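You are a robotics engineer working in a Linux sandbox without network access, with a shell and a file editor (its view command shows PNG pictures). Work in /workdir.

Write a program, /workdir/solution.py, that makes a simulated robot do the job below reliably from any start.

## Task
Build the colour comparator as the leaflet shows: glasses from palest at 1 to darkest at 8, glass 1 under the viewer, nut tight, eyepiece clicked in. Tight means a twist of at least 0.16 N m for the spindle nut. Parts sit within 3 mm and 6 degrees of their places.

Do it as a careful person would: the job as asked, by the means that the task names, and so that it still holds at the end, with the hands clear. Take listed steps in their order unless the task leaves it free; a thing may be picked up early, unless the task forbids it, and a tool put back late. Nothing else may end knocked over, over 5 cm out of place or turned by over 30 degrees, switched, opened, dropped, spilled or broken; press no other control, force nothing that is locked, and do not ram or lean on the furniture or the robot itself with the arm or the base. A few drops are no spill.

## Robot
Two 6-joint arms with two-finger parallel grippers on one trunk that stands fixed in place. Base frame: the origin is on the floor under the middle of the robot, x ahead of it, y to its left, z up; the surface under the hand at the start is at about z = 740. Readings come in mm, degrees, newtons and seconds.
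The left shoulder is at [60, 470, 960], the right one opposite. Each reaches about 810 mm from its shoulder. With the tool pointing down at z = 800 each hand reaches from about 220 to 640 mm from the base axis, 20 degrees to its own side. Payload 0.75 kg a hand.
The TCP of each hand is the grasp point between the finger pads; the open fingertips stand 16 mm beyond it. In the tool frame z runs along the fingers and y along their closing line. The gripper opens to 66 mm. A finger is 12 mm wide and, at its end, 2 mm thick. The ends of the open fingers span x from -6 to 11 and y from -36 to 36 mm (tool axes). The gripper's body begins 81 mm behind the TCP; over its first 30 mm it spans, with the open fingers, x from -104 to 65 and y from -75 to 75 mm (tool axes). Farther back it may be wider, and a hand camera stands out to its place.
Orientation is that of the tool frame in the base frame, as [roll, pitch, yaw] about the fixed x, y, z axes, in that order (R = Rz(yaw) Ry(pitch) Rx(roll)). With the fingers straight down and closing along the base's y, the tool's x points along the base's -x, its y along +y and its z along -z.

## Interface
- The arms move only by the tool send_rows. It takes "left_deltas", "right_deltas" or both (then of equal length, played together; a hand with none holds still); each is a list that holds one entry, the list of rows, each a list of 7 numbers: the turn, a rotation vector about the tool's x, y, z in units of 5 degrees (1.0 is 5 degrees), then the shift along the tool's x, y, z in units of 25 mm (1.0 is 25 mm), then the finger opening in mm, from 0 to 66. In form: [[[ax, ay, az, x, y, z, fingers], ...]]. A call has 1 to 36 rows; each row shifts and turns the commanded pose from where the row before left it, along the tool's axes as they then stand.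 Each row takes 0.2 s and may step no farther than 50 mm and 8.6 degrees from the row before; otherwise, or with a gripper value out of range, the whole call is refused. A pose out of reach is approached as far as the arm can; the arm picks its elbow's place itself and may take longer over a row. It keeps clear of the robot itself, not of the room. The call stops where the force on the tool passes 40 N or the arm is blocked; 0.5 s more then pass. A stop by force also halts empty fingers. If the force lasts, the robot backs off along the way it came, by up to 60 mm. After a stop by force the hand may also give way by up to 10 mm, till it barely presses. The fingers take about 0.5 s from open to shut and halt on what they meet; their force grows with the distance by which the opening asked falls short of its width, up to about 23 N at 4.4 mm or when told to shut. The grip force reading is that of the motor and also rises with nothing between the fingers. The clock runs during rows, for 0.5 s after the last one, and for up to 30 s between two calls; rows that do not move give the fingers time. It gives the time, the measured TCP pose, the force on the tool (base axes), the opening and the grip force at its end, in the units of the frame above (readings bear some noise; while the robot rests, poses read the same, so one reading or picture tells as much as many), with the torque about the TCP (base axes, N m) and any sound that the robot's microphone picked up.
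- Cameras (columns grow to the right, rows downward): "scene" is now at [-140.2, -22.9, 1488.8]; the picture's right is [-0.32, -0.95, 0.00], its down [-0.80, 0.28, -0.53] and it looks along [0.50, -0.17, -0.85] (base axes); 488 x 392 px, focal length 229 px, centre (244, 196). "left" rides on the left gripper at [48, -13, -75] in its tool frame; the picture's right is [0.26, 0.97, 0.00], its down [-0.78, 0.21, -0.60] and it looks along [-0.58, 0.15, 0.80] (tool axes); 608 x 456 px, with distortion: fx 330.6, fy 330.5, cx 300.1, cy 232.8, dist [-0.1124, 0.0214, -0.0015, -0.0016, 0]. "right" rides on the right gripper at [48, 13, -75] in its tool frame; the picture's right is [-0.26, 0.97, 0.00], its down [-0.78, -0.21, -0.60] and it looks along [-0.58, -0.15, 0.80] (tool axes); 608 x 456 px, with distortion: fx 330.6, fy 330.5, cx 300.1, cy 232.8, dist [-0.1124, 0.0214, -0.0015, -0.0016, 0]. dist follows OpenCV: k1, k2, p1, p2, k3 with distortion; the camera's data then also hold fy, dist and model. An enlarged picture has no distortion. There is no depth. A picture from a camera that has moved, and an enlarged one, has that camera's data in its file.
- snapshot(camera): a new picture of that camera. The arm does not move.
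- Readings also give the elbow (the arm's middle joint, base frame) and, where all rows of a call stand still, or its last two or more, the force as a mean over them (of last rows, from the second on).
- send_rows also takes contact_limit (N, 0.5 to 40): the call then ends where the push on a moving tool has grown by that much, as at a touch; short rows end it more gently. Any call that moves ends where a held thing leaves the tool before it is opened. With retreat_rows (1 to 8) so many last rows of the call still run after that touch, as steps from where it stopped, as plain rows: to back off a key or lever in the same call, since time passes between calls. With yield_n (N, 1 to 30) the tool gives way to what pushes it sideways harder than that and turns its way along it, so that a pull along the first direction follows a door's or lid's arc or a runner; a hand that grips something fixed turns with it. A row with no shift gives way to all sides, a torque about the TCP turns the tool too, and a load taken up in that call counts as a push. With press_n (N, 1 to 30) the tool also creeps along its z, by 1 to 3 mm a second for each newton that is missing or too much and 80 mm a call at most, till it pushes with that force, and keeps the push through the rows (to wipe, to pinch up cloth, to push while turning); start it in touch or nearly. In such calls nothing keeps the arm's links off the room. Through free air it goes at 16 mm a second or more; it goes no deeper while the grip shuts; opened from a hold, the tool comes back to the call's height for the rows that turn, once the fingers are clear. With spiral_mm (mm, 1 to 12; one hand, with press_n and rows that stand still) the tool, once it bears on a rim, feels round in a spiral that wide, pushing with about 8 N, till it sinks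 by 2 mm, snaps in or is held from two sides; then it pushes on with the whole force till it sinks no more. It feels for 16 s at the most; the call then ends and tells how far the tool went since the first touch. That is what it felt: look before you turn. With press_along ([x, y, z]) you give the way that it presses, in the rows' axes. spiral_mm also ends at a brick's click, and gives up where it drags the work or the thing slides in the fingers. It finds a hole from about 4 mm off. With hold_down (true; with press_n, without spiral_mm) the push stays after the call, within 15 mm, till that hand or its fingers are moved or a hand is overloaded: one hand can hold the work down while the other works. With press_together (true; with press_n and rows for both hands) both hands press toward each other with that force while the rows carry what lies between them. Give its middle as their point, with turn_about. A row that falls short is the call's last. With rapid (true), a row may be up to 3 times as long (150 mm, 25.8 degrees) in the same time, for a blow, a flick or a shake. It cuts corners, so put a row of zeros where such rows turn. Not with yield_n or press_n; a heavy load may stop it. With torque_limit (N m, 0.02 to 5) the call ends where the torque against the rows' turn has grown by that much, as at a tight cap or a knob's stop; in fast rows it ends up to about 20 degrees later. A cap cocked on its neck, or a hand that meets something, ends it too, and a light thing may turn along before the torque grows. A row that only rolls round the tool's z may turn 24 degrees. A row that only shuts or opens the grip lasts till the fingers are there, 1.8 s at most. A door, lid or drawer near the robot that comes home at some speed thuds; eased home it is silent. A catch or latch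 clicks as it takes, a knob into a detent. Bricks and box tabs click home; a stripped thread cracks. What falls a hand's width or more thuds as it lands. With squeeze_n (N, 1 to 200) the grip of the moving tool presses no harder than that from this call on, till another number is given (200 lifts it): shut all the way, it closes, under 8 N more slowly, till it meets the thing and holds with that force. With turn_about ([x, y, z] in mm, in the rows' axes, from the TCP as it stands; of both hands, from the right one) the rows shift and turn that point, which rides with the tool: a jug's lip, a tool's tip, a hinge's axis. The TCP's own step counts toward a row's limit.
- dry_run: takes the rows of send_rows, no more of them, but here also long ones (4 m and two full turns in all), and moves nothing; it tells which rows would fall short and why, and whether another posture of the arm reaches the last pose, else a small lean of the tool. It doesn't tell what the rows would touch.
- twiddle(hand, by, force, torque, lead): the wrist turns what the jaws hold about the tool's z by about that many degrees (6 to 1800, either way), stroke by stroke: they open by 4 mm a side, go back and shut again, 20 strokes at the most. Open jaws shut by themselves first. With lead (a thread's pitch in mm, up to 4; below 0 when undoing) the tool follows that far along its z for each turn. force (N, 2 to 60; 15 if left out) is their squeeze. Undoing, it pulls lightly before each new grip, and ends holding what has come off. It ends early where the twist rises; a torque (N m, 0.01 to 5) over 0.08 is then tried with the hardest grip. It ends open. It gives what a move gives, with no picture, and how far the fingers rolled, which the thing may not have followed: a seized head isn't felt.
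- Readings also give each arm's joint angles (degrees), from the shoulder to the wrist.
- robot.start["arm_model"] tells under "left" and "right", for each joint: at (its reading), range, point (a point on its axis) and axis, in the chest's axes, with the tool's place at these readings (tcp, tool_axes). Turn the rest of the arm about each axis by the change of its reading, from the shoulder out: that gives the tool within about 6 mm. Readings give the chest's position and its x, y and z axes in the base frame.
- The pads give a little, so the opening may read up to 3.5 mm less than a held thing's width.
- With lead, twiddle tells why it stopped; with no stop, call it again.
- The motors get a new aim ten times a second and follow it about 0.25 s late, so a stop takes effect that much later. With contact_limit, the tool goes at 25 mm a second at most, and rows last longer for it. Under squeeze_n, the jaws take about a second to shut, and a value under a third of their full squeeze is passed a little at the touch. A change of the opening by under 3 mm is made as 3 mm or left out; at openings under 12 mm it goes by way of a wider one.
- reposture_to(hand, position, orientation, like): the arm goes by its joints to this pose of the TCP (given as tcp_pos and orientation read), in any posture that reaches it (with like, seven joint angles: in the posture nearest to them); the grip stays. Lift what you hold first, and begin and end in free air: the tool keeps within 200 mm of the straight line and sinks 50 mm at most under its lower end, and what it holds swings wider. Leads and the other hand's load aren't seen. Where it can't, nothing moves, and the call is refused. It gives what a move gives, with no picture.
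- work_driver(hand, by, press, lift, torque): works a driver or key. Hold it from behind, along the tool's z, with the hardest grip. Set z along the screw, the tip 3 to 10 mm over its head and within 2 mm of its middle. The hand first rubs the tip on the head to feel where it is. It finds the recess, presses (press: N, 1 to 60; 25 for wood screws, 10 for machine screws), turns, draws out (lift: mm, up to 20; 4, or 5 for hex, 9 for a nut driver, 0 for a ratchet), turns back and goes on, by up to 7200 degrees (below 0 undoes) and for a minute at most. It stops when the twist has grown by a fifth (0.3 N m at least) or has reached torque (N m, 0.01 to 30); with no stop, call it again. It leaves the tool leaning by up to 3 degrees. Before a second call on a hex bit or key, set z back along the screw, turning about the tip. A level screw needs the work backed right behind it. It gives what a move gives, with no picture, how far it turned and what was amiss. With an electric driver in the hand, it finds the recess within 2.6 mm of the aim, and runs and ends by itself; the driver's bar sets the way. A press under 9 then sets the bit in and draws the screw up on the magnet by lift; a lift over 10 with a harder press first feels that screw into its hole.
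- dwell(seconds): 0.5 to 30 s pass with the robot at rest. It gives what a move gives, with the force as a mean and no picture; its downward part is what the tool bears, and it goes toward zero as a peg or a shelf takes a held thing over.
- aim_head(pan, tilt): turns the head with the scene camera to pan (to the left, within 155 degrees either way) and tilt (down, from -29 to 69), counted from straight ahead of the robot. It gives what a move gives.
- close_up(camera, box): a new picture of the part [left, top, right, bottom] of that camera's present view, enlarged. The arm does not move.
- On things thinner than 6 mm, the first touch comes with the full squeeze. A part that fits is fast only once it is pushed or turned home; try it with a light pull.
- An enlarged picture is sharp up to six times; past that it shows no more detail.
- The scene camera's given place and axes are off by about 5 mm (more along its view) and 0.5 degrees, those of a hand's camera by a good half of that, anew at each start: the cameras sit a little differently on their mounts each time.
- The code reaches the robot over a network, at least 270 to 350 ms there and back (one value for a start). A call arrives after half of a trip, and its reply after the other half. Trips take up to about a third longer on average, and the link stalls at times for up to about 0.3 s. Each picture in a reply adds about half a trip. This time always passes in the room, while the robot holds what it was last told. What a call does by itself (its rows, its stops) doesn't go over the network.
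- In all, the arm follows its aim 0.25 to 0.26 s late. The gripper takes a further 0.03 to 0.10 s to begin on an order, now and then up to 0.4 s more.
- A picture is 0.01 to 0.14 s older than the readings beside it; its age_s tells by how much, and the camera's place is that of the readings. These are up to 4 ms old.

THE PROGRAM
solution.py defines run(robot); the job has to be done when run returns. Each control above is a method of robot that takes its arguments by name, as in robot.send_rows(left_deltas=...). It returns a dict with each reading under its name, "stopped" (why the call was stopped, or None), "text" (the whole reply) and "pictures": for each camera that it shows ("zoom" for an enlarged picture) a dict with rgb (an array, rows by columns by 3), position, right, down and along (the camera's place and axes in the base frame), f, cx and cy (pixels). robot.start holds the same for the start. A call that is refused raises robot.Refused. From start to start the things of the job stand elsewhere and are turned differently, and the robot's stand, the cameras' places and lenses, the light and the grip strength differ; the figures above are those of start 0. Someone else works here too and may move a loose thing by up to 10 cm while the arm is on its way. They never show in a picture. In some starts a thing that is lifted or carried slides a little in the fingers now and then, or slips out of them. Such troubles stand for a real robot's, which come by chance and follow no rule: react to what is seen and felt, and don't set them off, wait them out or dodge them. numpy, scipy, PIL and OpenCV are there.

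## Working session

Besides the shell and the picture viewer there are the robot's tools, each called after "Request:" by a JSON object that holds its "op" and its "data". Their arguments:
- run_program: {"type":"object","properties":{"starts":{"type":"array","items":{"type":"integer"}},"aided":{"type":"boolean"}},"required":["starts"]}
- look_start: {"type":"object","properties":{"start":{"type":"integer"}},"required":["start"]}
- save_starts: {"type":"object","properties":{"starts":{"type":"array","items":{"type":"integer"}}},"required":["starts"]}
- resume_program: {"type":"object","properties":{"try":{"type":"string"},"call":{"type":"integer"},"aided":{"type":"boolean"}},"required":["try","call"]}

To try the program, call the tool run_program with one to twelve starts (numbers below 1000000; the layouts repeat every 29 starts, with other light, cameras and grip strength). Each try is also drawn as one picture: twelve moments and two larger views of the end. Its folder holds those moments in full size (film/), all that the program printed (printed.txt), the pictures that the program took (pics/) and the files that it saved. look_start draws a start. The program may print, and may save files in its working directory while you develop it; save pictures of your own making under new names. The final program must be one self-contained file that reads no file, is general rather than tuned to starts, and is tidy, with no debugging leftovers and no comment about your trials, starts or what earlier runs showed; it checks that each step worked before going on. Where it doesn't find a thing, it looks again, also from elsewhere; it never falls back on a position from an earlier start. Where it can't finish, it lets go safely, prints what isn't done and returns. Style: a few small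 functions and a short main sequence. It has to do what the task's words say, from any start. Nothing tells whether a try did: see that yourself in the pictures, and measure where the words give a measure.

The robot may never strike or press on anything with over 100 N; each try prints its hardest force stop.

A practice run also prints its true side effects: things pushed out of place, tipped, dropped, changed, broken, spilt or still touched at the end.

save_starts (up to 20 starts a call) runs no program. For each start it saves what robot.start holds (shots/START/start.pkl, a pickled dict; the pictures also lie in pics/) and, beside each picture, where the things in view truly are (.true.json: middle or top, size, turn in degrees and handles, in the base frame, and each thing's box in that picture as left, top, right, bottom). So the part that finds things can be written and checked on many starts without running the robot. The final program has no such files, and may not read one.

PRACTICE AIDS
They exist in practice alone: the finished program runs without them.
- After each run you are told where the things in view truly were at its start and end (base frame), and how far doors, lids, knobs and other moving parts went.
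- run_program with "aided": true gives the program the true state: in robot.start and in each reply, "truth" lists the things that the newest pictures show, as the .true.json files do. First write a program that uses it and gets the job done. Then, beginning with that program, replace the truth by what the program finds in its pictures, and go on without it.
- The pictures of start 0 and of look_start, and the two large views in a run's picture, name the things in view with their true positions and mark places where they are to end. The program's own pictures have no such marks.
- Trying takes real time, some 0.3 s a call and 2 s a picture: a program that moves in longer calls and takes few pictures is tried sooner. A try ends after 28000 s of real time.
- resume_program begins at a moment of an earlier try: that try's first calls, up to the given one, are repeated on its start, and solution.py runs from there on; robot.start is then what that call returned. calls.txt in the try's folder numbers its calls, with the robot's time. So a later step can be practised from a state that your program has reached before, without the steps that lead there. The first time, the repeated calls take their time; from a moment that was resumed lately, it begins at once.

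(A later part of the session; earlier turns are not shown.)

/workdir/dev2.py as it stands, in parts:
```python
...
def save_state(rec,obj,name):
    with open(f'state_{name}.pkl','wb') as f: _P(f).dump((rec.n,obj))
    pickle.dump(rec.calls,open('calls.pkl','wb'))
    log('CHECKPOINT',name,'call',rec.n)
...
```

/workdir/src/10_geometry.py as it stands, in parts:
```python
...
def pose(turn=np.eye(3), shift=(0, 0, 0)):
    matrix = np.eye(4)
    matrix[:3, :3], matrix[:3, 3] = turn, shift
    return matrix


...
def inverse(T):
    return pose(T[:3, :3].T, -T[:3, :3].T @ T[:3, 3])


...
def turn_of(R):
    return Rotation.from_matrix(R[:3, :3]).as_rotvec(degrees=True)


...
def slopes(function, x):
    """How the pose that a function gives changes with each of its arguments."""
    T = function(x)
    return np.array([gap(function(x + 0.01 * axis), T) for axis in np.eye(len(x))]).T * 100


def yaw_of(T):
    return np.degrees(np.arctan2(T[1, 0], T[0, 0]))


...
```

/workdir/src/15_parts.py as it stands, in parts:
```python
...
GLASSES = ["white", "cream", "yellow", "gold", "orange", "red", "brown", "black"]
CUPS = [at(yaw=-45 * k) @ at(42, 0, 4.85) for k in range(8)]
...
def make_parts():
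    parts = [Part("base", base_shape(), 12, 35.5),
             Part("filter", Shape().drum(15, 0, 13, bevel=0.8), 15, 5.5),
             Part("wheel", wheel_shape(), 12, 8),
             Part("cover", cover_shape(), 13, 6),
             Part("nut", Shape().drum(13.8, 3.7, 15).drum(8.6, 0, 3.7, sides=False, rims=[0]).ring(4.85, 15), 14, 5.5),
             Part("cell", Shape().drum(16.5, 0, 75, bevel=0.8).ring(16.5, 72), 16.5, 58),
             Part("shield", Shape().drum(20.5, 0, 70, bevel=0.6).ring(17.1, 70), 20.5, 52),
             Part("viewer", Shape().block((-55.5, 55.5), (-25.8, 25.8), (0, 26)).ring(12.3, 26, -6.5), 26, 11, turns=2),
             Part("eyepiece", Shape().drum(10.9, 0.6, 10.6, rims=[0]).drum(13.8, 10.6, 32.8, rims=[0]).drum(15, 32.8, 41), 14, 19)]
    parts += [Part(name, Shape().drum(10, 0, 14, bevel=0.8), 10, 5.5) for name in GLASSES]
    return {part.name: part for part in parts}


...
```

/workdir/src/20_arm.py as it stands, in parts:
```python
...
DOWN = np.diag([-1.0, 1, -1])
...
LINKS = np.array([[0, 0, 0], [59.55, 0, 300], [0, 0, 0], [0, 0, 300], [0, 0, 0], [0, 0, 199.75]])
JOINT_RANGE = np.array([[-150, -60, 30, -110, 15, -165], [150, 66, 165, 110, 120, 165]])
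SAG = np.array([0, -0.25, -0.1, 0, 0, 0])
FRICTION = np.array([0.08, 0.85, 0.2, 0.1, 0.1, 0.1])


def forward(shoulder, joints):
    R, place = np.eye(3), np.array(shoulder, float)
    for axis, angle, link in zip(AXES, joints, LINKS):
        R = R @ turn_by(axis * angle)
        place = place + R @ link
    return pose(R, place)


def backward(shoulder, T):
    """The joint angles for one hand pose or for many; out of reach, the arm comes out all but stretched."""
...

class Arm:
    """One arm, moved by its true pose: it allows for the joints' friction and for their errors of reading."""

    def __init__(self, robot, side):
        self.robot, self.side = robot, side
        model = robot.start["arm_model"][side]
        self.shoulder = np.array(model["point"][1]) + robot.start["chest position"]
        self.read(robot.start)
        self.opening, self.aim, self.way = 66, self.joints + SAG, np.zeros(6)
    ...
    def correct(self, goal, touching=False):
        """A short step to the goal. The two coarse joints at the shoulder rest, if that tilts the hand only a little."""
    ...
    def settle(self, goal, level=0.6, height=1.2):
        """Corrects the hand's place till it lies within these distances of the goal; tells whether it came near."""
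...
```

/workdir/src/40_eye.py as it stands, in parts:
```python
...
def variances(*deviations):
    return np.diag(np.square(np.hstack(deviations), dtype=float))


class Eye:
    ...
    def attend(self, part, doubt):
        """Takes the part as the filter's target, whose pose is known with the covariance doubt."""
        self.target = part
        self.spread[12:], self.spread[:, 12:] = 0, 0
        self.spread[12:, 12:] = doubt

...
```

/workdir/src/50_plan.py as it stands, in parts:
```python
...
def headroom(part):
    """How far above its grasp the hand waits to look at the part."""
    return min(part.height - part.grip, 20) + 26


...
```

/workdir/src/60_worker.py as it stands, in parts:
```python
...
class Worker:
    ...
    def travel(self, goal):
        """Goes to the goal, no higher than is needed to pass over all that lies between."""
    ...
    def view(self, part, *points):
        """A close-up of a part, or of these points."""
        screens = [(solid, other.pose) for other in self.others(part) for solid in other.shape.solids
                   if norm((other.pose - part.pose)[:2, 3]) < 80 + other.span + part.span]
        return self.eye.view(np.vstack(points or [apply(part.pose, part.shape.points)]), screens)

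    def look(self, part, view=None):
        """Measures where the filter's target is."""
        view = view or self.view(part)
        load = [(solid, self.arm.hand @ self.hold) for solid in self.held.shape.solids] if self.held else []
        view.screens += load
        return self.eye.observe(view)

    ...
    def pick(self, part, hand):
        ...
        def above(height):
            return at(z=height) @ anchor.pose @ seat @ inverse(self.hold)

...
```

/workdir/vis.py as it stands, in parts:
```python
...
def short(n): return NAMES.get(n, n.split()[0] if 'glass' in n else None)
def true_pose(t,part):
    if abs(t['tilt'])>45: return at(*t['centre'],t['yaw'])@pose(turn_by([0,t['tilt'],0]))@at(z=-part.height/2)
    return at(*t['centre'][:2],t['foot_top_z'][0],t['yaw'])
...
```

```bash
cd /workdir && cat src/60_worker.py src/70_job.py; cat solution.py; cat vis.py dev2.py
```

```text
# ---------------------------------------------------------------- taking and putting

class Trouble(Exception):
    """Something is not as it was expected."""


class Worker:
    """An arm with its camera, and the part which it holds."""

    def __init__(self, robot, side, parts):
        self.robot, self.parts = robot, parts
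        self.arm = Arm(robot, side)
        self.eye = Eye(robot, self.arm)
        self.held, self.hold = None, None

    def others(self, *but):
        return [part for part in self.parts.values() if part.pose is not None and part not in (self.held, *but)]

    def bulk(self):
        """Points on the hand and on what it holds, in the tool frame."""
        if self.held:
            return np.vstack([hand_points(opening_for(self.held)), apply(self.hold, self.held.corners)])
        return hand_points(round(self.arm.opening))

    def travel(self, goal):
        """Goes to the goal, no higher than is needed to pass over all that lies between."""
        arm, relief, points = self.arm, Relief(self.others(), 14), self.bulk()
        way = [forward(arm.shoulder, joints) for joints in arm.line(arm.hand, goal, 15)]
        level = 24 + max(T[2, 3] - relief.clearance(apply(T, points)) for T in way)
        start, end = (at(z=max(0, level - T[2, 3])) @ T for T in (arm.hand, goal))
        if start[2, 3] > arm.hand[2, 3] + 8:
            arm.move(start)
        arm.move(end, rest=2)
        if end[2, 3] > goal[2, 3] + 8:
            arm.correct(end)
            arm.move(goal, stride=18)

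    def view(self, part, *points):
        """A close-up of a part, or of these points."""
        screens = [(solid, other.pose) for other in self.others(part) for solid in other.shape.solids
                   if norm((other.pose - part.pose)[:2, 3]) < 80 + other.span + part.span]
        return self.eye.view(np.vstack(points or [apply(part.pose, part.shape.points)]), screens)

    def look(self, part, view=None):
        """Measures where the filter's target is."""
        view = view or self.view(part)
        load = [(solid, self.arm.hand @ self.hold) for solid in self.held.shape.solids] if self.held else []
        view.screens += load
        return self.eye.observe(view)

    def regard(self, doubt=1.0):
        """Measures how the held part sits in the fingers."""
        arm, part = self.arm, self.held
        part.pose = arm.hand @ self.hold
        view = self.view(part)
        H = slopes(lambda step: arm.hand @ at(2.8, 0, 14) @ nudged(np.eye(4), step) @ at(-2.8, 0, -14) @ self.hold, np.zeros(6))
        spread = H @ variances(1.2, 0.4, 1.0, 0.6, 1.5, 1.5) @ H.T * doubt ** 2
        T, share, _ = view.fit(part.shape, arm.hand @ self.hold, spread)
        if share > 0.6:
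            self.hold = inverse(arm.hand) @ T
        return share > 0.6

    def pick(self, part, hand):
        arm, eye, grasp = self.arm, self.eye, inverse(part.pose) @ hand
        arm.opening = opening_for(part)
        self.travel(at(z=headroom(part)) @ hand)
        eye.attend(part, variances(4, 4, 0.7, 0.3, 0.3, 3))
        if not self.look(part):
            raise Trouble(f"the {part.name} is not where it was")
        goal = part.pose @ grasp
        arm.correct(at(z=arm.hand[2, 3] - goal[2, 3]) @ goal)
        arm.move(at(z=9) @ goal, stride=12)
        arm.correct(at(z=4) @ goal)
        arm.settle(goal, 1.0, 1.0)
        arm.grip(0)
        self.held, self.hold = part, inverse(arm.hand) @ part.pose
        self.hold[1, 3] -= apply(self.hold, [0, 0, part.grip])[1]

    def lift(self, height):
        """Raises the held part and sees that it has come along."""
        self.arm.move(at(z=height) @ self.arm.hand, stride=20)
        self.check_hold()

    def check_hold(self):
        part = self.held
        if abs(self.arm.width - 2 * part.radius) > 4 or not (self.regard() or self.regard(3)):
            raise Trouble(f"the {part.name} is not in the fingers")

    def release(self, opening, rise):
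        arm, part = self.arm, self.held
        part.pose, self.held = arm.hand @ self.hold, None
        arm.grip(opening)
        arm.move(at(z=rise) @ arm.hand, stride=15)

    def set_down(self, hand):
        """Stands the held part on the table, with the hand in that pose."""
        arm, part = self.arm, self.held
        self.travel(at(z=22) @ hand)
        self.check_hold()
        arm.move(at(z=9) @ hand, stride=12)
        arm.correct(at(z=4) @ hand)
        arm.settle(at(z=0.5) @ hand, 3, 1)
        self.release(opening_for(part), 30)

    def insert(self, anchor, seat, depth):
        """Lowers the held part on to its seat, given in the anchor's frame, which lies that deep under the mouth."""
        arm, part = self.arm, self.held

        def above(height):
            return at(z=height) @ anchor.pose @ seat @ inverse(self.hold)

        self.travel(above(depth + 16))
        self.check_hold()
        self.eye.attend(anchor, variances(3, 3, 1, 0.4, 0.4, 3))
        if not self.look(anchor):
            raise Trouble(f"the {anchor.name} is not where it was")
        arm.correct(above(depth + 9))
        arm.correct(above(depth + 5))
        arm.settle(above(depth + 2.5), 0.5, 1.5)
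        log("   aim", gap(arm.hand, above(depth + 2.5)))
        arm.correct(above(depth - 3))
        log("   in", gap(arm.hand, above(depth - 3)))
        if depth > 12:
            arm.move(above(5), stride=6)
        arm.correct(above(-1))
        log("   down", gap(arm.hand, above(0)))
        arm.correct(above(-2.5), touching=True)
        log("   down", gap(arm.hand, above(0)))


# ---------------------------------------------------------------- the job

LEANS = (0, 12, -12, 24, -24, 36, -36, 48, -48, 60)
RELAY = 4


def route(workers, room, ends):
    """The first leg of the cheapest way to bring the part to where ends[worker, lean] are the costs of putting it.

    Gives the worker, its hand's pose for the pick and, unless that is the last leg, for setting the part down."""
    part = room.part

    def options(place):
        found = {key: room.best_hand(key[0].arm, place, grasp_of(part, key[1])) for key in itertools.product(workers, LEANS)}
        return {key: option for key, option in found.items() if option[0] < np.inf}

    picks, onward = options(part.pose), {key: (cost, None) for key, cost in ends.items()}
    if min((cost + ends.get(key, np.inf) for key, (cost, _) in picks.items()), default=np.inf) > RELAY:
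        stages = [(norm((spot - part.pose)[:2, 3]) / 200, options(spot)) for spot in room.free_spots()]
        for _ in range(2):
            for detour, stage in stages:
                rest = min((cost + onward[key][0] for key, (cost, _) in stage.items() if key in onward), default=np.inf)
                for key, (cost, hand) in stage.items():
                    if RELAY + detour + cost + rest < onward.get(key, [np.inf])[0]:
                        onward[key] = RELAY + detour + cost + rest, hand
    key = min(picks.keys() & onward.keys(), key=lambda key: picks[key][0] + onward[key][0], default=None)
    if key is None:
        raise Trouble(f"neither hand can get at the {part.name}")
    log("  route", part.name, key[0].arm.side, key[1], "cost %.1f + %.1f" % (picks[key][0], onward[key][0]), None if onward[key][1] is None else onward[key][1][:3, 3].round())
    return key[0], picks[key][1], onward[key][1]
import sys; sys.path.insert(0,'/workdir')
from dev2 import *
def run(robot):
    robot=Rec(robot); trace_fits(log=log)
    W=load_state(robot,'/workdir/runs/019_start0/state_cal.pkl'); Ws=list(W.values()); parts=Ws[0].parts
    fresh=make_parts()
    for n in parts: fresh[n].pose=parts[n].pose; parts[n]=fresh[n]
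    base=parts['base']; wheel=parts['wheel']
    def mount(name,anchor,seat,depth):
        p=parts[name]
        while True:
            room=Room(parts,p)
            ends={(w,l):room.best_hand(w.arm,anchor.pose@seat,grasp_of(p,l),slack=5)[0] for w in Ws for l in LEANS if l<=24}
            w,hand,stage=route(Ws,room,{k:c for k,c in ends.items() if c<np.inf})
            for o in Ws:
                park=pose(DOWN,[330,o.arm.shoulder[1],1000])
                if o is not w and norm((o.arm.hand-park)[:3,3])>50: o.travel(park)
            grasp=inverse(p.pose)@hand
            w.pick(p,hand); log('  width',w.arm.width,'err',gap(w.arm.hand,p.pose@grasp)); w.lift(25); log('  hold',gap(w.hold,inverse(grasp)))
            if stage is None: break
            w.set_down(stage); tr(robot.last,name); log('  believed',p.pose[:3,3])
        c,hand=room.best_hand(w.arm,anchor.pose@seat,inverse(w.hold),slack=5)
        log('  put cost',c,backward(w.arm.shoulder,hand).round())
        w.insert(anchor,inverse(anchor.pose)@hand@w.hold,depth); tr(robot.last,name)
        w.release(round(2*p.radius+6),35); tr(robot.last,name,'wheel')
        w.eye.attend(p,variances(1,1,2,1,1,3)); w.look(p); log('  seen',gap(p.pose,anchor.pose@seat))
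        save_state(robot,W,name)
    mount('filter',base,at(2,0,30),4)
    mount('wheel',base,at(-40,0,44),44)
    for g,c in list(zip(GLASSES,CUPS))[:3]: mount(g,wheel,c,5.75)
"""dev: load the src parts into one namespace + drawing helpers"""
import glob,pickle,sys,os
_ns=globals()
for _f in sorted(glob.glob('/workdir/src/*.py')): exec(compile(open(_f).read(),_f,'exec'),_ns)
np.set_printoptions(precision=2,suppress=True,linewidth=170)
def undist(p):
    if 'dist' not in p: return p
    K=np.array([[p['f'],0,p['cx']-.5],[0,p['fy'],p['cy']-.5],[0,0,1]]); K2=K.copy(); K2[1,1]=p['f']
    q=dict(p,rgb=cv2.undistort(p['rgb'],K,np.array(p['dist'],float),None,K2)); del q['dist']; return q
def overlay(view,items,img=None,scale=1,text=''):
    if img is None: img=cv2.resize(view.rgb[:,:,::-1],None,fx=scale,fy=scale,interpolation=cv2.INTER_CUBIC)
    for k,(shape,T) in enumerate(items):
        _,px,_=view.outline(shape,T)
        for u in px: cv2.circle(img,tuple(int(round(v)) for v in (u+.5)*scale-.5),1,[(0,255,0),(255,0,255),(0,255,255)][k%3],-1)
    if text: cv2.putText(img,text,(3,30),0,.5,(0,0,255),1)
    return img
def grid(ims,cols,fn='/workdir/tmp/m.png',scale=1):
    h=max(i.shape[0] for i in ims); w=max(i.shape[1] for i in ims); rows=(len(ims)+cols-1)//cols
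    M=np.zeros((rows*h,cols*w,3),np.uint8)
    for k,i in enumerate(ims): M[(k//cols)*h:(k//cols)*h+i.shape[0],(k%cols)*w:(k%cols)*w+i.shape[1]]=i
    if scale!=1: M=cv2.resize(M,None,fx=scale,fy=scale,interpolation=cv2.INTER_AREA)
    cv2.imwrite(fn,M)
def readpose(r,h): return pose(Rotation.from_euler('xyz',r[h+'_orientation'],degrees=True).as_matrix(), r[h+'_tcp_pos'])
NAMES={'comparator base':'base','daylight filter':'filter','colour wheel':'wheel','wheel cover':'cover','sample cell':'cell','light shield':'shield','prism viewer':'viewer','spindle nut':'nut','eyepiece':'eyepiece'}
def short(n): return NAMES.get(n, n.split()[0] if 'glass' in n else None)
def true_pose(t,part):
    if abs(t['tilt'])>45: return at(*t['centre'],t['yaw'])@pose(turn_by([0,t['tilt'],0]))@at(z=-part.height/2)
    return at(*t['centre'][:2],t['foot_top_z'][0],t['yaw'])
def trace_fits(folder='.',save=True,log=print):
    """logs every View.fit, saves an overlay and the data for replays"""
    orig=View.fit; n=[0]
    def fit(self,shape,expected,spread,*more,**named):
        import time; t=time.process_time(); T,share,I=orig(self,shape,expected,spread,*more,**named); n[0]+=1
        log('  fit%03d %-8s share %.2f n %d'%(n[0],getattr(shape,'name',''),share,len(self.outline(shape,T)[0])),'inn',gap(T,expected).round(1),'sd',np.sqrt(np.diag(spread)).round(1),'%.1fs'%(time.process_time()-t))
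        if save:
            cv2.imwrite(f'{folder}/fit{n[0]:03d}.jpg',overlay(self,[(shape,T)],text='%d %.2f'%(n[0],share)))
            pickle.dump(dict(png=cv2.imencode('.png',self.rgb)[1],f=self.f,centre=self.centre,camera=self.camera,screens=[(s.corners,P) for s,P in self.screens],name=getattr(shape,'name',''),expected=expected,spread=spread,T=T,share=share),open(f'{folder}/fit{n[0]:03d}.pkl','wb'))
        return T,share,I
    View.fit=fit
def load_fit(path):
    d=pickle.load(open(path,'rb'))
    d['view']=View(dict(rgb=cv2.imdecode(d['png'],1),f=d['f'],cx=d['centre'][0]+.5,cy=d['centre'][1]+.5),d['camera'],[(Solid(c),P) for c,P in d['screens']])
    return d
_mp=make_parts
def make_parts():
    P=_mp()
    for n,p in P.items(): p.shape.name=n
    return P

_out=[None]
def log(*a):
    if _out[0] is None: _out[0]=open('out.txt','w')
    print(*a,file=_out[0],flush=True)
"""dev harness: call counting, checkpoints, logging"""
import sys; sys.path.insert(0,'/workdir')
from vis import *
import json,time
class Rec:
    def __init__(s,robot,n=0):
        s._r=robot; s.start=robot.start; s.Refused=robot.Refused; s.n=n; s.calls=[]; s.last=robot.start
    def __getattr__(s,n):
        if n.startswith('__'): raise AttributeError(n)
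        def f(**k):
            r=getattr(s._r,n)(**k); s.n+=1
            s.calls.append(dict(n=s.n,name=n,args=k,reply={a:b for a,b in r.items() if a!='pictures'}))
            if 'clock' in r: s.last=r
            if r.get('stopped'): log('   [%d] %s STOPPED: %s'%(s.n,n,r['stopped']))
            return r
        return f
class _P(pickle.Pickler):
    def persistent_id(s,o): return 'robot' if isinstance(o,Rec) else None
def save_state(rec,obj,name):
    with open(f'state_{name}.pkl','wb') as f: _P(f).dump((rec.n,obj))
    pickle.dump(rec.calls,open('calls.pkl','wb'))
    log('CHECKPOINT',name,'call',rec.n)
def load_state(rec,path):
    class U(pickle.Unpickler):
        def persistent_load(s,p): return rec
    rec.n,obj=U(open(path,'rb')).load(); return obj
def truth_parts(start,parts):
    for f in glob.glob(f'/workdir/shots/{start}/pics/*.true.json'):
        for t in json.load(open(f))['things']:
            n=short(t['name'])
            if n: parts[n].pose=true_pose(t,parts[n])
def tr(reply,*names):
    for t in reply.get('truth',[]):
        if short(t['name']) in names: log('   truth',short(t['name']),t['centre'],'yaw',t['yaw'],'tilt',t['tilt'],t['foot_top_z'])
```

View /workdir/start0/pics/000_scene.png

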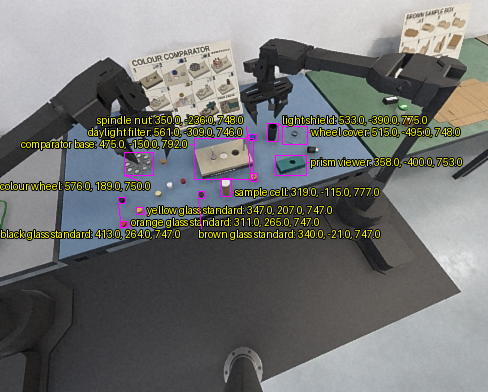

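```bash
cd /workdir && ls runs runs/021_start0 | head -80; cat calls.py; cat an_s.py; cat an_l.py; cat runs/017_start0/solution.py 2>/dev/null
```

```text
runs:
002_start0
003_start0
004_start0
005_start0
006_start1
006_start2
006_start3
006_start4
007_start4
008_start0
008_start1
008_start10
008_start11
008_start2
008_start3
008_start4
008_start5
008_start6
008_start7
008_start8
008_start9
009_start0
010_start0
011_start2
012_start2
013_start2
014_start2
015_start2
016_start2
017_start0
018_start0
019_start0
020_start0
021_start0

runs/021_start0:
calls.pkl
calls.txt
film
film.png
fit001.jpg
fit001.pkl
fit002.jpg
fit002.pkl
fit003.jpg
fit003.pkl
fit004.jpg
fit004.pkl
fit005.jpg
fit005.pkl
fit006.jpg
fit006.pkl
fit007.jpg
fit007.pkl
fit008.jpg
fit008.pkl
fit009.jpg
fit009.pkl
fit010.jpg
fit010.pkl
fit011.jpg
fit011.pkl
fit012.jpg
fit012.pkl
fit013.jpg
fit013.pkl
fit014.jpg
fit014.pkl
fit015.jpg
fit015.pkl
fit016.jpg
fit016.pkl
out.txt
pics
printed.txt
solution.py
state_filter.pkl
state_wheel.pkl
state_white.pkl
import sys; sys.path.insert(0,'/workdir')
from dev2 import *
C=pickle.load(open(sys.argv[1]+'/calls.pkl','rb')); lo,hi=int(sys.argv[2]),int(sys.argv[3])
last={}
for c in C:
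    r=c['reply']; a=c['args']
    if 'clock' not in r:
        if lo<=c['n']<=hi: print(c['n'],c['name'])
        continue
    s='left' if 'left_deltas' in a or a.get('hand')=='left' else 'right'; T=readpose(r,s); sh=np.array([60,470 if s=='left' else -470,960])
    if lo<=c['n']<=hi and s in last:
        rows=np.array(a.get(s+'_deltas',[np.zeros((1,7))])[0]); D=np.eye(4)
        for row in rows: D=D@pose(turn_by(row[:3]*5),row[3:6]*25)
        dq=backward(sh,T)-backward(sh,last[s]); cq=backward(sh,last[s]@D)-backward(sh,last[s])
        print(c['n'],c['name'][:5],s[0],len(rows),'%.1fs'%(r['clock']-t0),'cmd',gap(last[s]@D,last[s])[:3].round(1),'got',gap(T,last[s])[:3].round(1),'cq',cq[:5].round(2),'dq',dq[:5].round(2),'F',r[s+'_contact_force'],'w',r[s+'_width'],{k:v for k,v in a.items() if 'deltas' not in k} or '',r['stopped'] or '')
    for h in('left','right'): last[h]=readpose(r,h)
    t0=r['clock']
from geo import *
def mosaic(D,Z=5):
    cs=[c for c in D['calls'] if c['note']=='survey']; full=cs[0]['reply']['pictures']['scene']
    H,W=full['rgb'].shape[:2]; M=np.zeros((H*Z,W*Z,3),np.uint8)
    for c in cs[1:]:
        p=c['reply']['pictures']['zoom']; k=full['f']*Z/p['f']
        A=np.array([[k,0,full['cx']*Z-.5-k*(p['cx']-.5)],[0,k,full['cy']*Z-.5-k*(p['cy']-.5)]])
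        cv2.warpAffine(p['rgb'],A,(W*Z,H*Z),M,cv2.INTER_LINEAR,cv2.BORDER_TRANSPARENT)
    return dict(full,rgb=M,f=full['f']*Z,cx=full['cx']*Z,cy=full['cy']*Z)
if __name__=='__main__':
    out=[]
    for s in (4,10,7):
        D=pickle.load(open(f'runs/008_start{s}/log.pkl','rb')); p=mosaic(D); print(p['f']/5)
        out.append(p['rgb'][640:1200,250:2165,::-1])
    cv2.imwrite('tmp/m.png',np.vstack(out))
    print([round(pickle.load(open(f'shots/{s}/start.pkl','rb'))['pictures']['scene']['f']) for s in range(20)])
    print([round(pickle.load(open(f'shots/{s}/start.pkl','rb'))['pictures']['left']['f']) for s in range(20)])
import json,glob,numpy as np,cv2
S={'L':np.array([60,470]),'R':np.array([60,-470])}
ims=[]
col=dict(white=(255,255,255),cream=(200,240,255),yellow=(0,255,255),gold=(0,190,230),orange=(0,130,255),red=(0,0,220),brown=(30,60,110),black=(0,0,0))
def layout(s):
    th={}
    for f in glob.glob(f'shots/{s}/pics/*.true.json'):
        for x in json.load(open(f))['things']: th[x['name']]=x
    return th
if __name__=='__main__':
  for s in range(20):
    th=layout(s); k=.36
    im=np.full((int(560*k),int(1300*k),3),150,np.uint8)
    P=lambda p:(int((650-p[1])*k),int((760-p[0])*k))
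    for h in S:
        for r in (590,660): cv2.circle(im,P(S[h]),int(r*k),(110,110,110) if r>600 else (0,110,0),1)
    for n,x in th.items():
        c=np.array(x['centre'][:2]); a=np.radians(x['yaw']); R=np.array([[np.cos(a),-np.sin(a)],[np.sin(a),np.cos(a)]])
        if n in('comparator base','prism viewer'):
            pts=[P(c+R@(np.array(x['size'][:2])/2*v)) for v in ((1,1),(1,-1),(-1,-1),(-1,1))]
            cv2.polylines(im,[np.array(pts)],True,(0,0,0) if 'base' in n else (160,160,0),1)
            if 'base' in n:
                cv2.circle(im,P(c+R@[-40,0]),int(58*k),(0,0,0),1); cv2.circle(im,P(c+R@[88,0]),2,(0,0,255),-1)
        elif 'glass' in n: cv2.circle(im,P(c),4,col[n.split()[0]],-1)
        elif x['size'][0]<130:
            cv2.circle(im,P(c),int(x['size'][0]/2*k),(255,0,0),1); cv2.putText(im,n.split()[-1][:2],P(c),0,.35,(0,0,0))
    cv2.putText(im,str(s),(3,15),0,.5,(0,0,0)); cv2.rectangle(im,(0,0),im.shape[1::-1],(0,0,0)); ims.append(im)
    far={n.split()[0] if 'glass' in n else n.split()[-1]:int(min(np.linalg.norm(np.array(x['centre'][:2])-S[h]) for h in S)) for n,x in th.items()}
    print(s,{n:r for n,r in far.items() if r>590})
  cv2.imwrite('tmp/m.png',np.vstack([np.hstack(ims[i:i+4]) for i in range(0,20,4)]))
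import sys; sys.path.insert(0,'/workdir')
from dev2 import *
def run(robot):
    robot=Rec(robot); trace_fits(log=log)
    parts=make_parts(); truth_parts(0,parts); base=parts['base']
    arms={s:Arm(robot,s) for s in('left','right')}; eyes={s:Eye(robot,arms[s]) for s in arms}
    for s in arms:
        a=arms[s]; a.move(pose(DOWN,[330,a.shoulder[1],1000]))
    for s in ('right','left'):
        a,e=arms[s],eyes[s]; e.find_fingertips(); e.attend(base,variances(5,5,1,.2,.2,2))
        sg=1 if s=='left' else -1
        c=base.pose[:3,3]; bearing=np.degrees(np.arctan2(*(c-a.shoulder)[1::-1]))
        for spin,lean,back,h in [(0,25,110,150),(70,0,120,160),(-70,0,120,160),(150,-10,120,170),(20,45,80,130)]:
            if s=='left': back+=90
            T=at(*c,bearing)@at(-back,0,h,spin)@pose(turn_by([0,-lean,0])@DOWN)
            log(s,backward(a.shoulder,T).round(),a.reaches(T))
            a.move(T,rest=2)
            ok=e.observe(e.view(apply(base.pose,base.shape.points))); log(ok,a.offsets,base.pose[:3,3],yaw_of(base.pose))
        if s=='right':
            a.move(pose(turn_by([0,0,0])@turn_by([0,-45,0])@DOWN,[520,-120,1010]))
            a.move(pose(turn_by([0,0,20])@turn_by([0,-35,0])@DOWN,[520,-60,930]),rest=2)
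            r=robot.snapshot(camera='right')
            for box in([0,0,304,228],[304,0,608,228],[152,0,456,228],[0,114,304,342],[304,114,608,342]): robot.close_up(camera='right',box=box)
        a.move(pose(DOWN,[330,a.shoulder[1],1000]))
    r=robot.snapshot(camera='scene')
    for t in r['truth']: log(t)
    save_state(robot,(parts,arms,eyes),'cal')
```

```bash
cd /workdir && python - <<'EOF'
import re
p='src/20_arm.py'; s=open(p).read()
head=s[:s.index('class Arm:')]
head=head.replace('''SAG = np.array([0, -0.25, -0.1, 0, 0, 0])
FRICTION = np.array([0.08, 0.85, 0.2, 0.1, 0.1, 0.1])
''','''SAG = np.array([0, -0.29, -0.06, 0, 0, 0])
FRICTION = np.array([0.09, 0.95, 0.3, 0.12, 0.12, 0.12])
STIFFNESS = np.array([np.inf, 2.3, 3.3, np.inf, np.inf, np.inf])
''')
body='''def lead(joints, way):
    """How far the command has to be ahead of the joints for them to slide that way, or to rest where way is 0."""
    upper, fore = np.radians([joints[1], joints[1] + joints[2]])
    reach = LINKS[1, 0] * np.cos(upper) + LINKS[1, 2] * np.sin(upper) + LINKS[3, 2] * np.sin(fore)
    return (SAG + way * FRICTION) * [1, reach / 450, 1, 1, 1, 1]


class Arm:
    """One arm, moved by its true pose: it allows for the joints' friction and for their errors of reading."""

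    def __init__(self, robot, side):
        self.robot, self.side = robot, side
        model = robot.start["arm_model"][side]
        self.shoulder = np.array(model["point"][1]) + robot.start["chest position"]
        self.opening, self.offsets = 66, np.zeros(6)
        self.resync(robot.start)

    def read(self, reply):
        turn = Rotation.from_euler("xyz", reply[self.side + "_orientation"], degrees=True).as_matrix()
        self.joints = backward(self.shoulder, pose(turn, reply[self.side + "_tcp_pos"]))
        self.width, self.force = reply[self.side + "_width"], np.array(reply[self.side + "_contact_force"])
        return reply

    def resync(self, reply):
        """Tells from the force where the command stands, after the robot has changed it by itself."""
        self.read(reply)
        J = slopes(lambda q: forward(self.shoulder, q) @ at(*-LINKS[5]), self.joints)[:3]
        self.aim, self.way = self.joints - np.degrees(self.force @ J) / 1000 / STIFFNESS, np.zeros(6)
        return reply

    @property
    def hand(self):
        return forward(self.shoulder, self.joints + self.offsets)

    def strain(self, T):
        """How awkward hand poses are for the arm; infinite where they are out of its reach."""
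        joints = backward(self.shoulder, T)
        room = np.minimum(joints - JOINT_RANGE[0], JOINT_RANGE[1] - joints)
        cost = np.maximum(0, 1 - room / [10, 10, 25, 30, 20, 90]) ** 2 @ [1, 1, 2.5, 1, 1.5, 1]
        return np.where(room.min(-1) > 0, cost, np.inf)

    def send(self, aims, **options):
        """Plays joint aims as rows; gives the last reply."""
        for first in range(0, len(aims), 36):
            poses = [forward(self.shoulder, aim) for aim in [self.aim, *aims[first:first + 36]]]
            steps = [inverse(a) @ b for a, b in zip(poses, poses[1:])]
            rows = [[*(turn_of(step) / 5).tolist(), *(step[:3, 3] / 25).tolist(), self.opening] for step in steps]
            reply = self.read(self.robot.send_rows(**{self.side + "_deltas": [rows]}, **options))
            self.aim = aims[first:first + 36][-1]
            if reply["stopped"]:
                return self.resync(reply)
        return reply

    def follow(self, path, rest=0, touching=False):
        """Goes through true joint angles, each joint aimed ahead by its friction, and then rests for some rows."""
        path, aims = np.array([self.joints, *(np.array(path) - self.offsets)]), []
        idle = np.ptp(path, axis=0) < [1e-6, 1e-6, 1e-6, -1, -1, -1]
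        for here, there in zip(path, path[1:]):
            way = np.where(np.abs(there - here) > 0.02, np.sign(there - here), self.way) * ~idle
            if way[1] != self.way[1]:
                aims.append(here + lead(here, way))
            aims.append(there + lead(there, way))
            self.way = way
        stopped = self.send(self.spaced(aims) + aims[-1:] * rest)["stopped"]
        if not touching and not stopped:
            self.aim = self.joints + lead(self.joints, self.way)
        return not stopped

    def spaced(self, aims):
        """The same aims, with more between those that are too far apart for a row."""
        rows = []
        for a, b in zip([self.aim, *aims], aims):
            step = gap(forward(self.shoulder, b), forward(self.shoulder, a))
            rows += list(np.linspace(a, b, 2 + int(max(norm(step[:3]) / 45, norm(step[3:]) / 8)))[1:])
        return rows

    def line(self, start, goal, stride):
        """Joint angles along a straight line; the hand turns as the joints would take it."""
        a, b = backward(self.shoulder, start), backward(self.shoulder, goal)
        count = 1 + int(max(norm(goal[:3, 3] - start[:3, 3]) / stride, np.abs(b - a).max() / 7.5))
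        return [backward(self.shoulder, pose(forward(self.shoulder, a + share * (b - a))[:3, :3],
                                             start[:3, 3] + share * (goal - start)[:3, 3]))
                for share in np.arange(1, count + 1) / count]

    def move(self, *goals, stride=36, rest=1, touching=False):
        legs = zip([self.hand, *goals], goals)
        return self.follow([joints for a, b in legs for joints in self.line(a, b, stride)], rest, touching)

    def lower(self, goal, heights):
        """Comes down on the goal by these heights. The shoulder never turns back, and the wrist does the fine aiming."""
        final, weights = backward(self.shoulder, goal), np.array([10, 10, 10, 1, 1, 1])
        for height in heights:
            joints, drop = self.joints + self.offsets, self.hand[2, 3] - goal[2, 3] - height
            if drop < 0.7:
                continue
            joints = np.where((np.abs(final - joints) > [0.25, 999, 0.35, 999, 999, 999]) & (height > 4), final, joints)
            J = weights[:, None] * slopes(lambda q: forward(self.shoulder, q), joints) * [0, 1, 0, 1, 1, 1]
            step = np.linalg.lstsq(J, weights * gap(at(z=height) @ goal, forward(self.shoulder, joints)), rcond=None)[0]
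            self.follow([joints + step])
            log("     lower", height, gap(self.hand, at(z=height) @ goal), self.force)

    def grip(self, opening, **options):
        self.opening = float(np.clip(opening, 0, 66))
        self.send([self.aim], **options)
'''
open(p,'w').write(head+body)

p='src/60_worker.py'; s=open(p).read()
s=s.replace('''        if end[2, 3] > goal[2, 3] + 8:
            arm.correct(end)
            arm.move(goal, stride=18)
''','''        if arm.hand[2, 3] > goal[2, 3] + 8:
            arm.move(goal, stride=18)
''')
s=s.replace('''        arm.correct(at(z=arm.hand[2, 3] - goal[2, 3]) @ goal)
        arm.move(at(z=9) @ goal, stride=12)
        arm.correct(at(z=4) @ goal)
        arm.settle(goal, 1.0, 1.0)
''','''        arm.lower(goal, [headroom(part) - 8, headroom(part) - 18, 8, 3, 0.3])
''')
s=s.replace('''        arm.move(at(z=9) @ hand, stride=12)
        arm.correct(at(z=4) @ hand)
        arm.settle(at(z=0.5) @ hand, 3, 1)
''','''        arm.lower(hand, [12, 5, 1.5, 0])
''')
a=s.index('        arm.correct(above(depth + 9))')
s=s[:a]+'''        arm.lower(above(depth), [12, 8, 5, 2.5, 0.5, -2])
        if depth > 12:
            arm.move(above(6), stride=6)
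        arm.lower(above(0), [2, 0, -1.5])
'''
s=s.replace("above(depth + 16)","above(depth + 20)")
open(p,'w').write(s)
p='src/15_parts.py'; s=open(p).read()
s=s.replace("bevel=0.8), 10, 5.5) for name","bevel=0.8), 10, 6.5) for name")
open(p,'w').write(s)
s=open('solution.py').read()
s=s.replace("list(zip(GLASSES,CUPS))[:3]","list(zip(GLASSES,CUPS))[:8]")
s=s.replace("w.eye.attend(p,variances(1,1,2,1,1,3)); w.look(p); log('  seen',gap(p.pose,anchor.pose@seat))",
"""S=inverse(anchor.pose)@p.pose; S=seat@at(yaw=yaw_of(inverse(seat)@S)); p.pose=anchor.pose@S
        v=w.view(p); T,sh,_=v.fit(p.shape,p.pose,variances(1.5,1.5,1.5,2,2,3)); log('  seen',sh,gap(T,p.pose))
        if name=='wheel': p.pose=T""")
s=s.replace("        save_state(robot,W,name)","        save_state(robot,W,name)")
s=s.replace("""            w.pick(p,hand); log""","""            try: w.pick(p,hand)
            except Trouble as e:
                log('TROUBLE',e); w.travel(pose(DOWN,[330,w.arm.shoulder[1],1000]))
                for t in robot.snapshot(camera='scene')['truth']:
                    n=short(t['name'])
                    if n and n!='base' and t['foot_top_z'][0]<742: parts[n].pose=true_pose(t,parts[n])
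                continue
            log""")
open('solution.py','w').write(s)
EOF
cat solution.py
```

```text
import sys; sys.path.insert(0,'/workdir')
from dev2 import *
def run(robot):
    robot=Rec(robot); trace_fits(log=log)
    W=load_state(robot,'/workdir/runs/019_start0/state_cal.pkl'); Ws=list(W.values()); parts=Ws[0].parts
    fresh=make_parts()
    for n in parts: fresh[n].pose=parts[n].pose; parts[n]=fresh[n]
    base=parts['base']; wheel=parts['wheel']
    def mount(name,anchor,seat,depth):
        p=parts[name]
        while True:
            room=Room(parts,p)
            ends={(w,l):room.best_hand(w.arm,anchor.pose@seat,grasp_of(p,l),slack=5)[0] for w in Ws for l in LEANS if l<=24}
            w,hand,stage=route(Ws,room,{k:c for k,c in ends.items() if c<np.inf})
            for o in Ws:
                park=pose(DOWN,[330,o.arm.shoulder[1],1000])
                if o is not w and norm((o.arm.hand-park)[:3,3])>50: o.travel(park)
            grasp=inverse(p.pose)@hand
            try: w.pick(p,hand)
            except Trouble as e:
                log('TROUBLE',e); w.travel(pose(DOWN,[330,w.arm.shoulder[1],1000]))
                for t in robot.snapshot(camera='scene')['truth']:
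                    n=short(t['name'])
                    if n and n!='base' and t['foot_top_z'][0]<742: parts[n].pose=true_pose(t,parts[n])
                continue
            log('  width',w.arm.width,'err',gap(w.arm.hand,p.pose@grasp)); w.lift(25); log('  hold',gap(w.hold,inverse(grasp)))
            if stage is None: break
            w.set_down(stage); tr(robot.last,name); log('  believed',p.pose[:3,3])
        c,hand=room.best_hand(w.arm,anchor.pose@seat,inverse(w.hold),slack=5)
        log('  put cost',c,backward(w.arm.shoulder,hand).round())
        w.insert(anchor,inverse(anchor.pose)@hand@w.hold,depth); tr(robot.last,name)
        w.release(round(2*p.radius+6),35); tr(robot.last,name,'wheel')
        S=inverse(anchor.pose)@p.pose; S=seat@at(yaw=yaw_of(inverse(seat)@S)); p.pose=anchor.pose@S
        v=w.view(p); T,sh,_=v.fit(p.shape,p.pose,variances(1.5,1.5,1.5,2,2,3)); log('  seen',sh,gap(T,p.pose))
        if name=='wheel': p.pose=T
        save_state(robot,W,name)
    mount('filter',base,at(2,0,30),4)
    mount('wheel',base,at(-40,0,44),44)
    for g,c in list(zip(GLASSES,CUPS))[:8]: mount(g,wheel,c,5.75)
```

Request:
{"op": "resume_program", "data": {"try": "runs/017_start0", "call": 35, "aided": true}}

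```text
start 0: the program crashed; ended at 424 s after 192 calls; force stops 0; side effects: none; picture: runs/022_start0/film.png
truly, at the start (base frame, mm): comparator base middle [475.0, -150.0, 792.0], turned -91.0 degrees; daylight filter middle [561.0, -309.0, 746.0], turned -147.0 degrees; colour wheel middle [576.0, 189.0, 750.0], turned -11.0 degrees; white glass standard middle [420.0, 84.0, 747.0], turned -101.0 degrees; cream glass standard middle [395.0, 131.0, 747.0], turned 144.0 degrees; yellow glass standard middle [347.0, 207.0, 747.0], turned 98.0 degrees; gold glass standard middle [548.0, 89.0, 747.0], turned -7.0 degrees; orange glass standard middle [311.0, 265.0, 747.0], turned -155.0 degrees; red glass standard middle [423.0, 31.0, 747.0], turned 32.0 degrees; brown glass standard middle [340.0, -21.0, 747.0], turned -164.0 degrees; black glass standard middle [413.0, 264.0, 747.0], turned -106.0 degrees; wheel cover middle [515.0, -495.0, 748.0], turned 86.0 degrees; sample cell middle [319.0, -115.0, 777.0], turned 134.0 degrees; light shield middle [533.0, -390.0, 775.0], turned 163.0 degrees; prism viewer middle [358.0, -400.0, 753.0], turned 91.0 degrees; spindle nut middle [350.0, -236.0, 748.0], turned -151.0 degrees
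truly, at the end (base frame, mm): comparator base middle [475.0, -150.0, 792.0], turned -91.0 degrees; daylight filter middle [475.0, -152.0, 776.0], turned 15.0 degrees; colour wheel middle [475.0, -111.0, 795.0], turned -110.0 degrees; yellow glass standard middle [436.0, -96.0, 796.0], turned -66.0 degrees; orange glass standard middle [311.0, 265.0, 747.0], turned -155.0 degrees; brown glass standard middle [340.0, -21.0, 747.0], turned -164.0 degrees; black glass standard middle [413.0, 264.0, 747.0], turned -106.0 degrees; wheel cover middle [515.0, -495.0, 748.0], turned 86.0 degrees; sample cell middle [319.0, -115.0, 777.0], turned 134.0 degrees; light shield middle [533.0, -390.0, 775.0], turned 163.0 degrees; prism viewer middle [358.0, -400.0, 753.0], turned 91.0 degrees; spindle nut middle [350.0, -236.0, 748.0], turned -151.0 degrees; eyepiece middle [398.0, -523.0, 754.0], turned -110.0 degrees
Traceback (most recent call last):
  File "solution.py", line 39, in run
    for g,c in list(zip(GLASSES,CUPS))[:8]: mount(g,wheel,c,5.75)
                                            ~~~~~^^^^^^^^^^^^^^^^
  File "solution.py", line 26, in mount
    log('  width',w.arm.width,'err',gap(w.arm.hand,p.pose@grasp)); w.lift(25); log('  hold',gap(w.hold,inverse(grasp)))
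                                                                   ~~~~~~^^^^
  File "/workdir/src/60_worker.py", line 80, in lift
    self.check_hold()
    ~~~~~~~~~~~~~~~^^
  File "/workdir/src/60_worker.py", line 85, in check_hold
    raise Trouble(f"the {part.name} is not in the fingers")
vis.Trouble: the orange is not in the fingers
```

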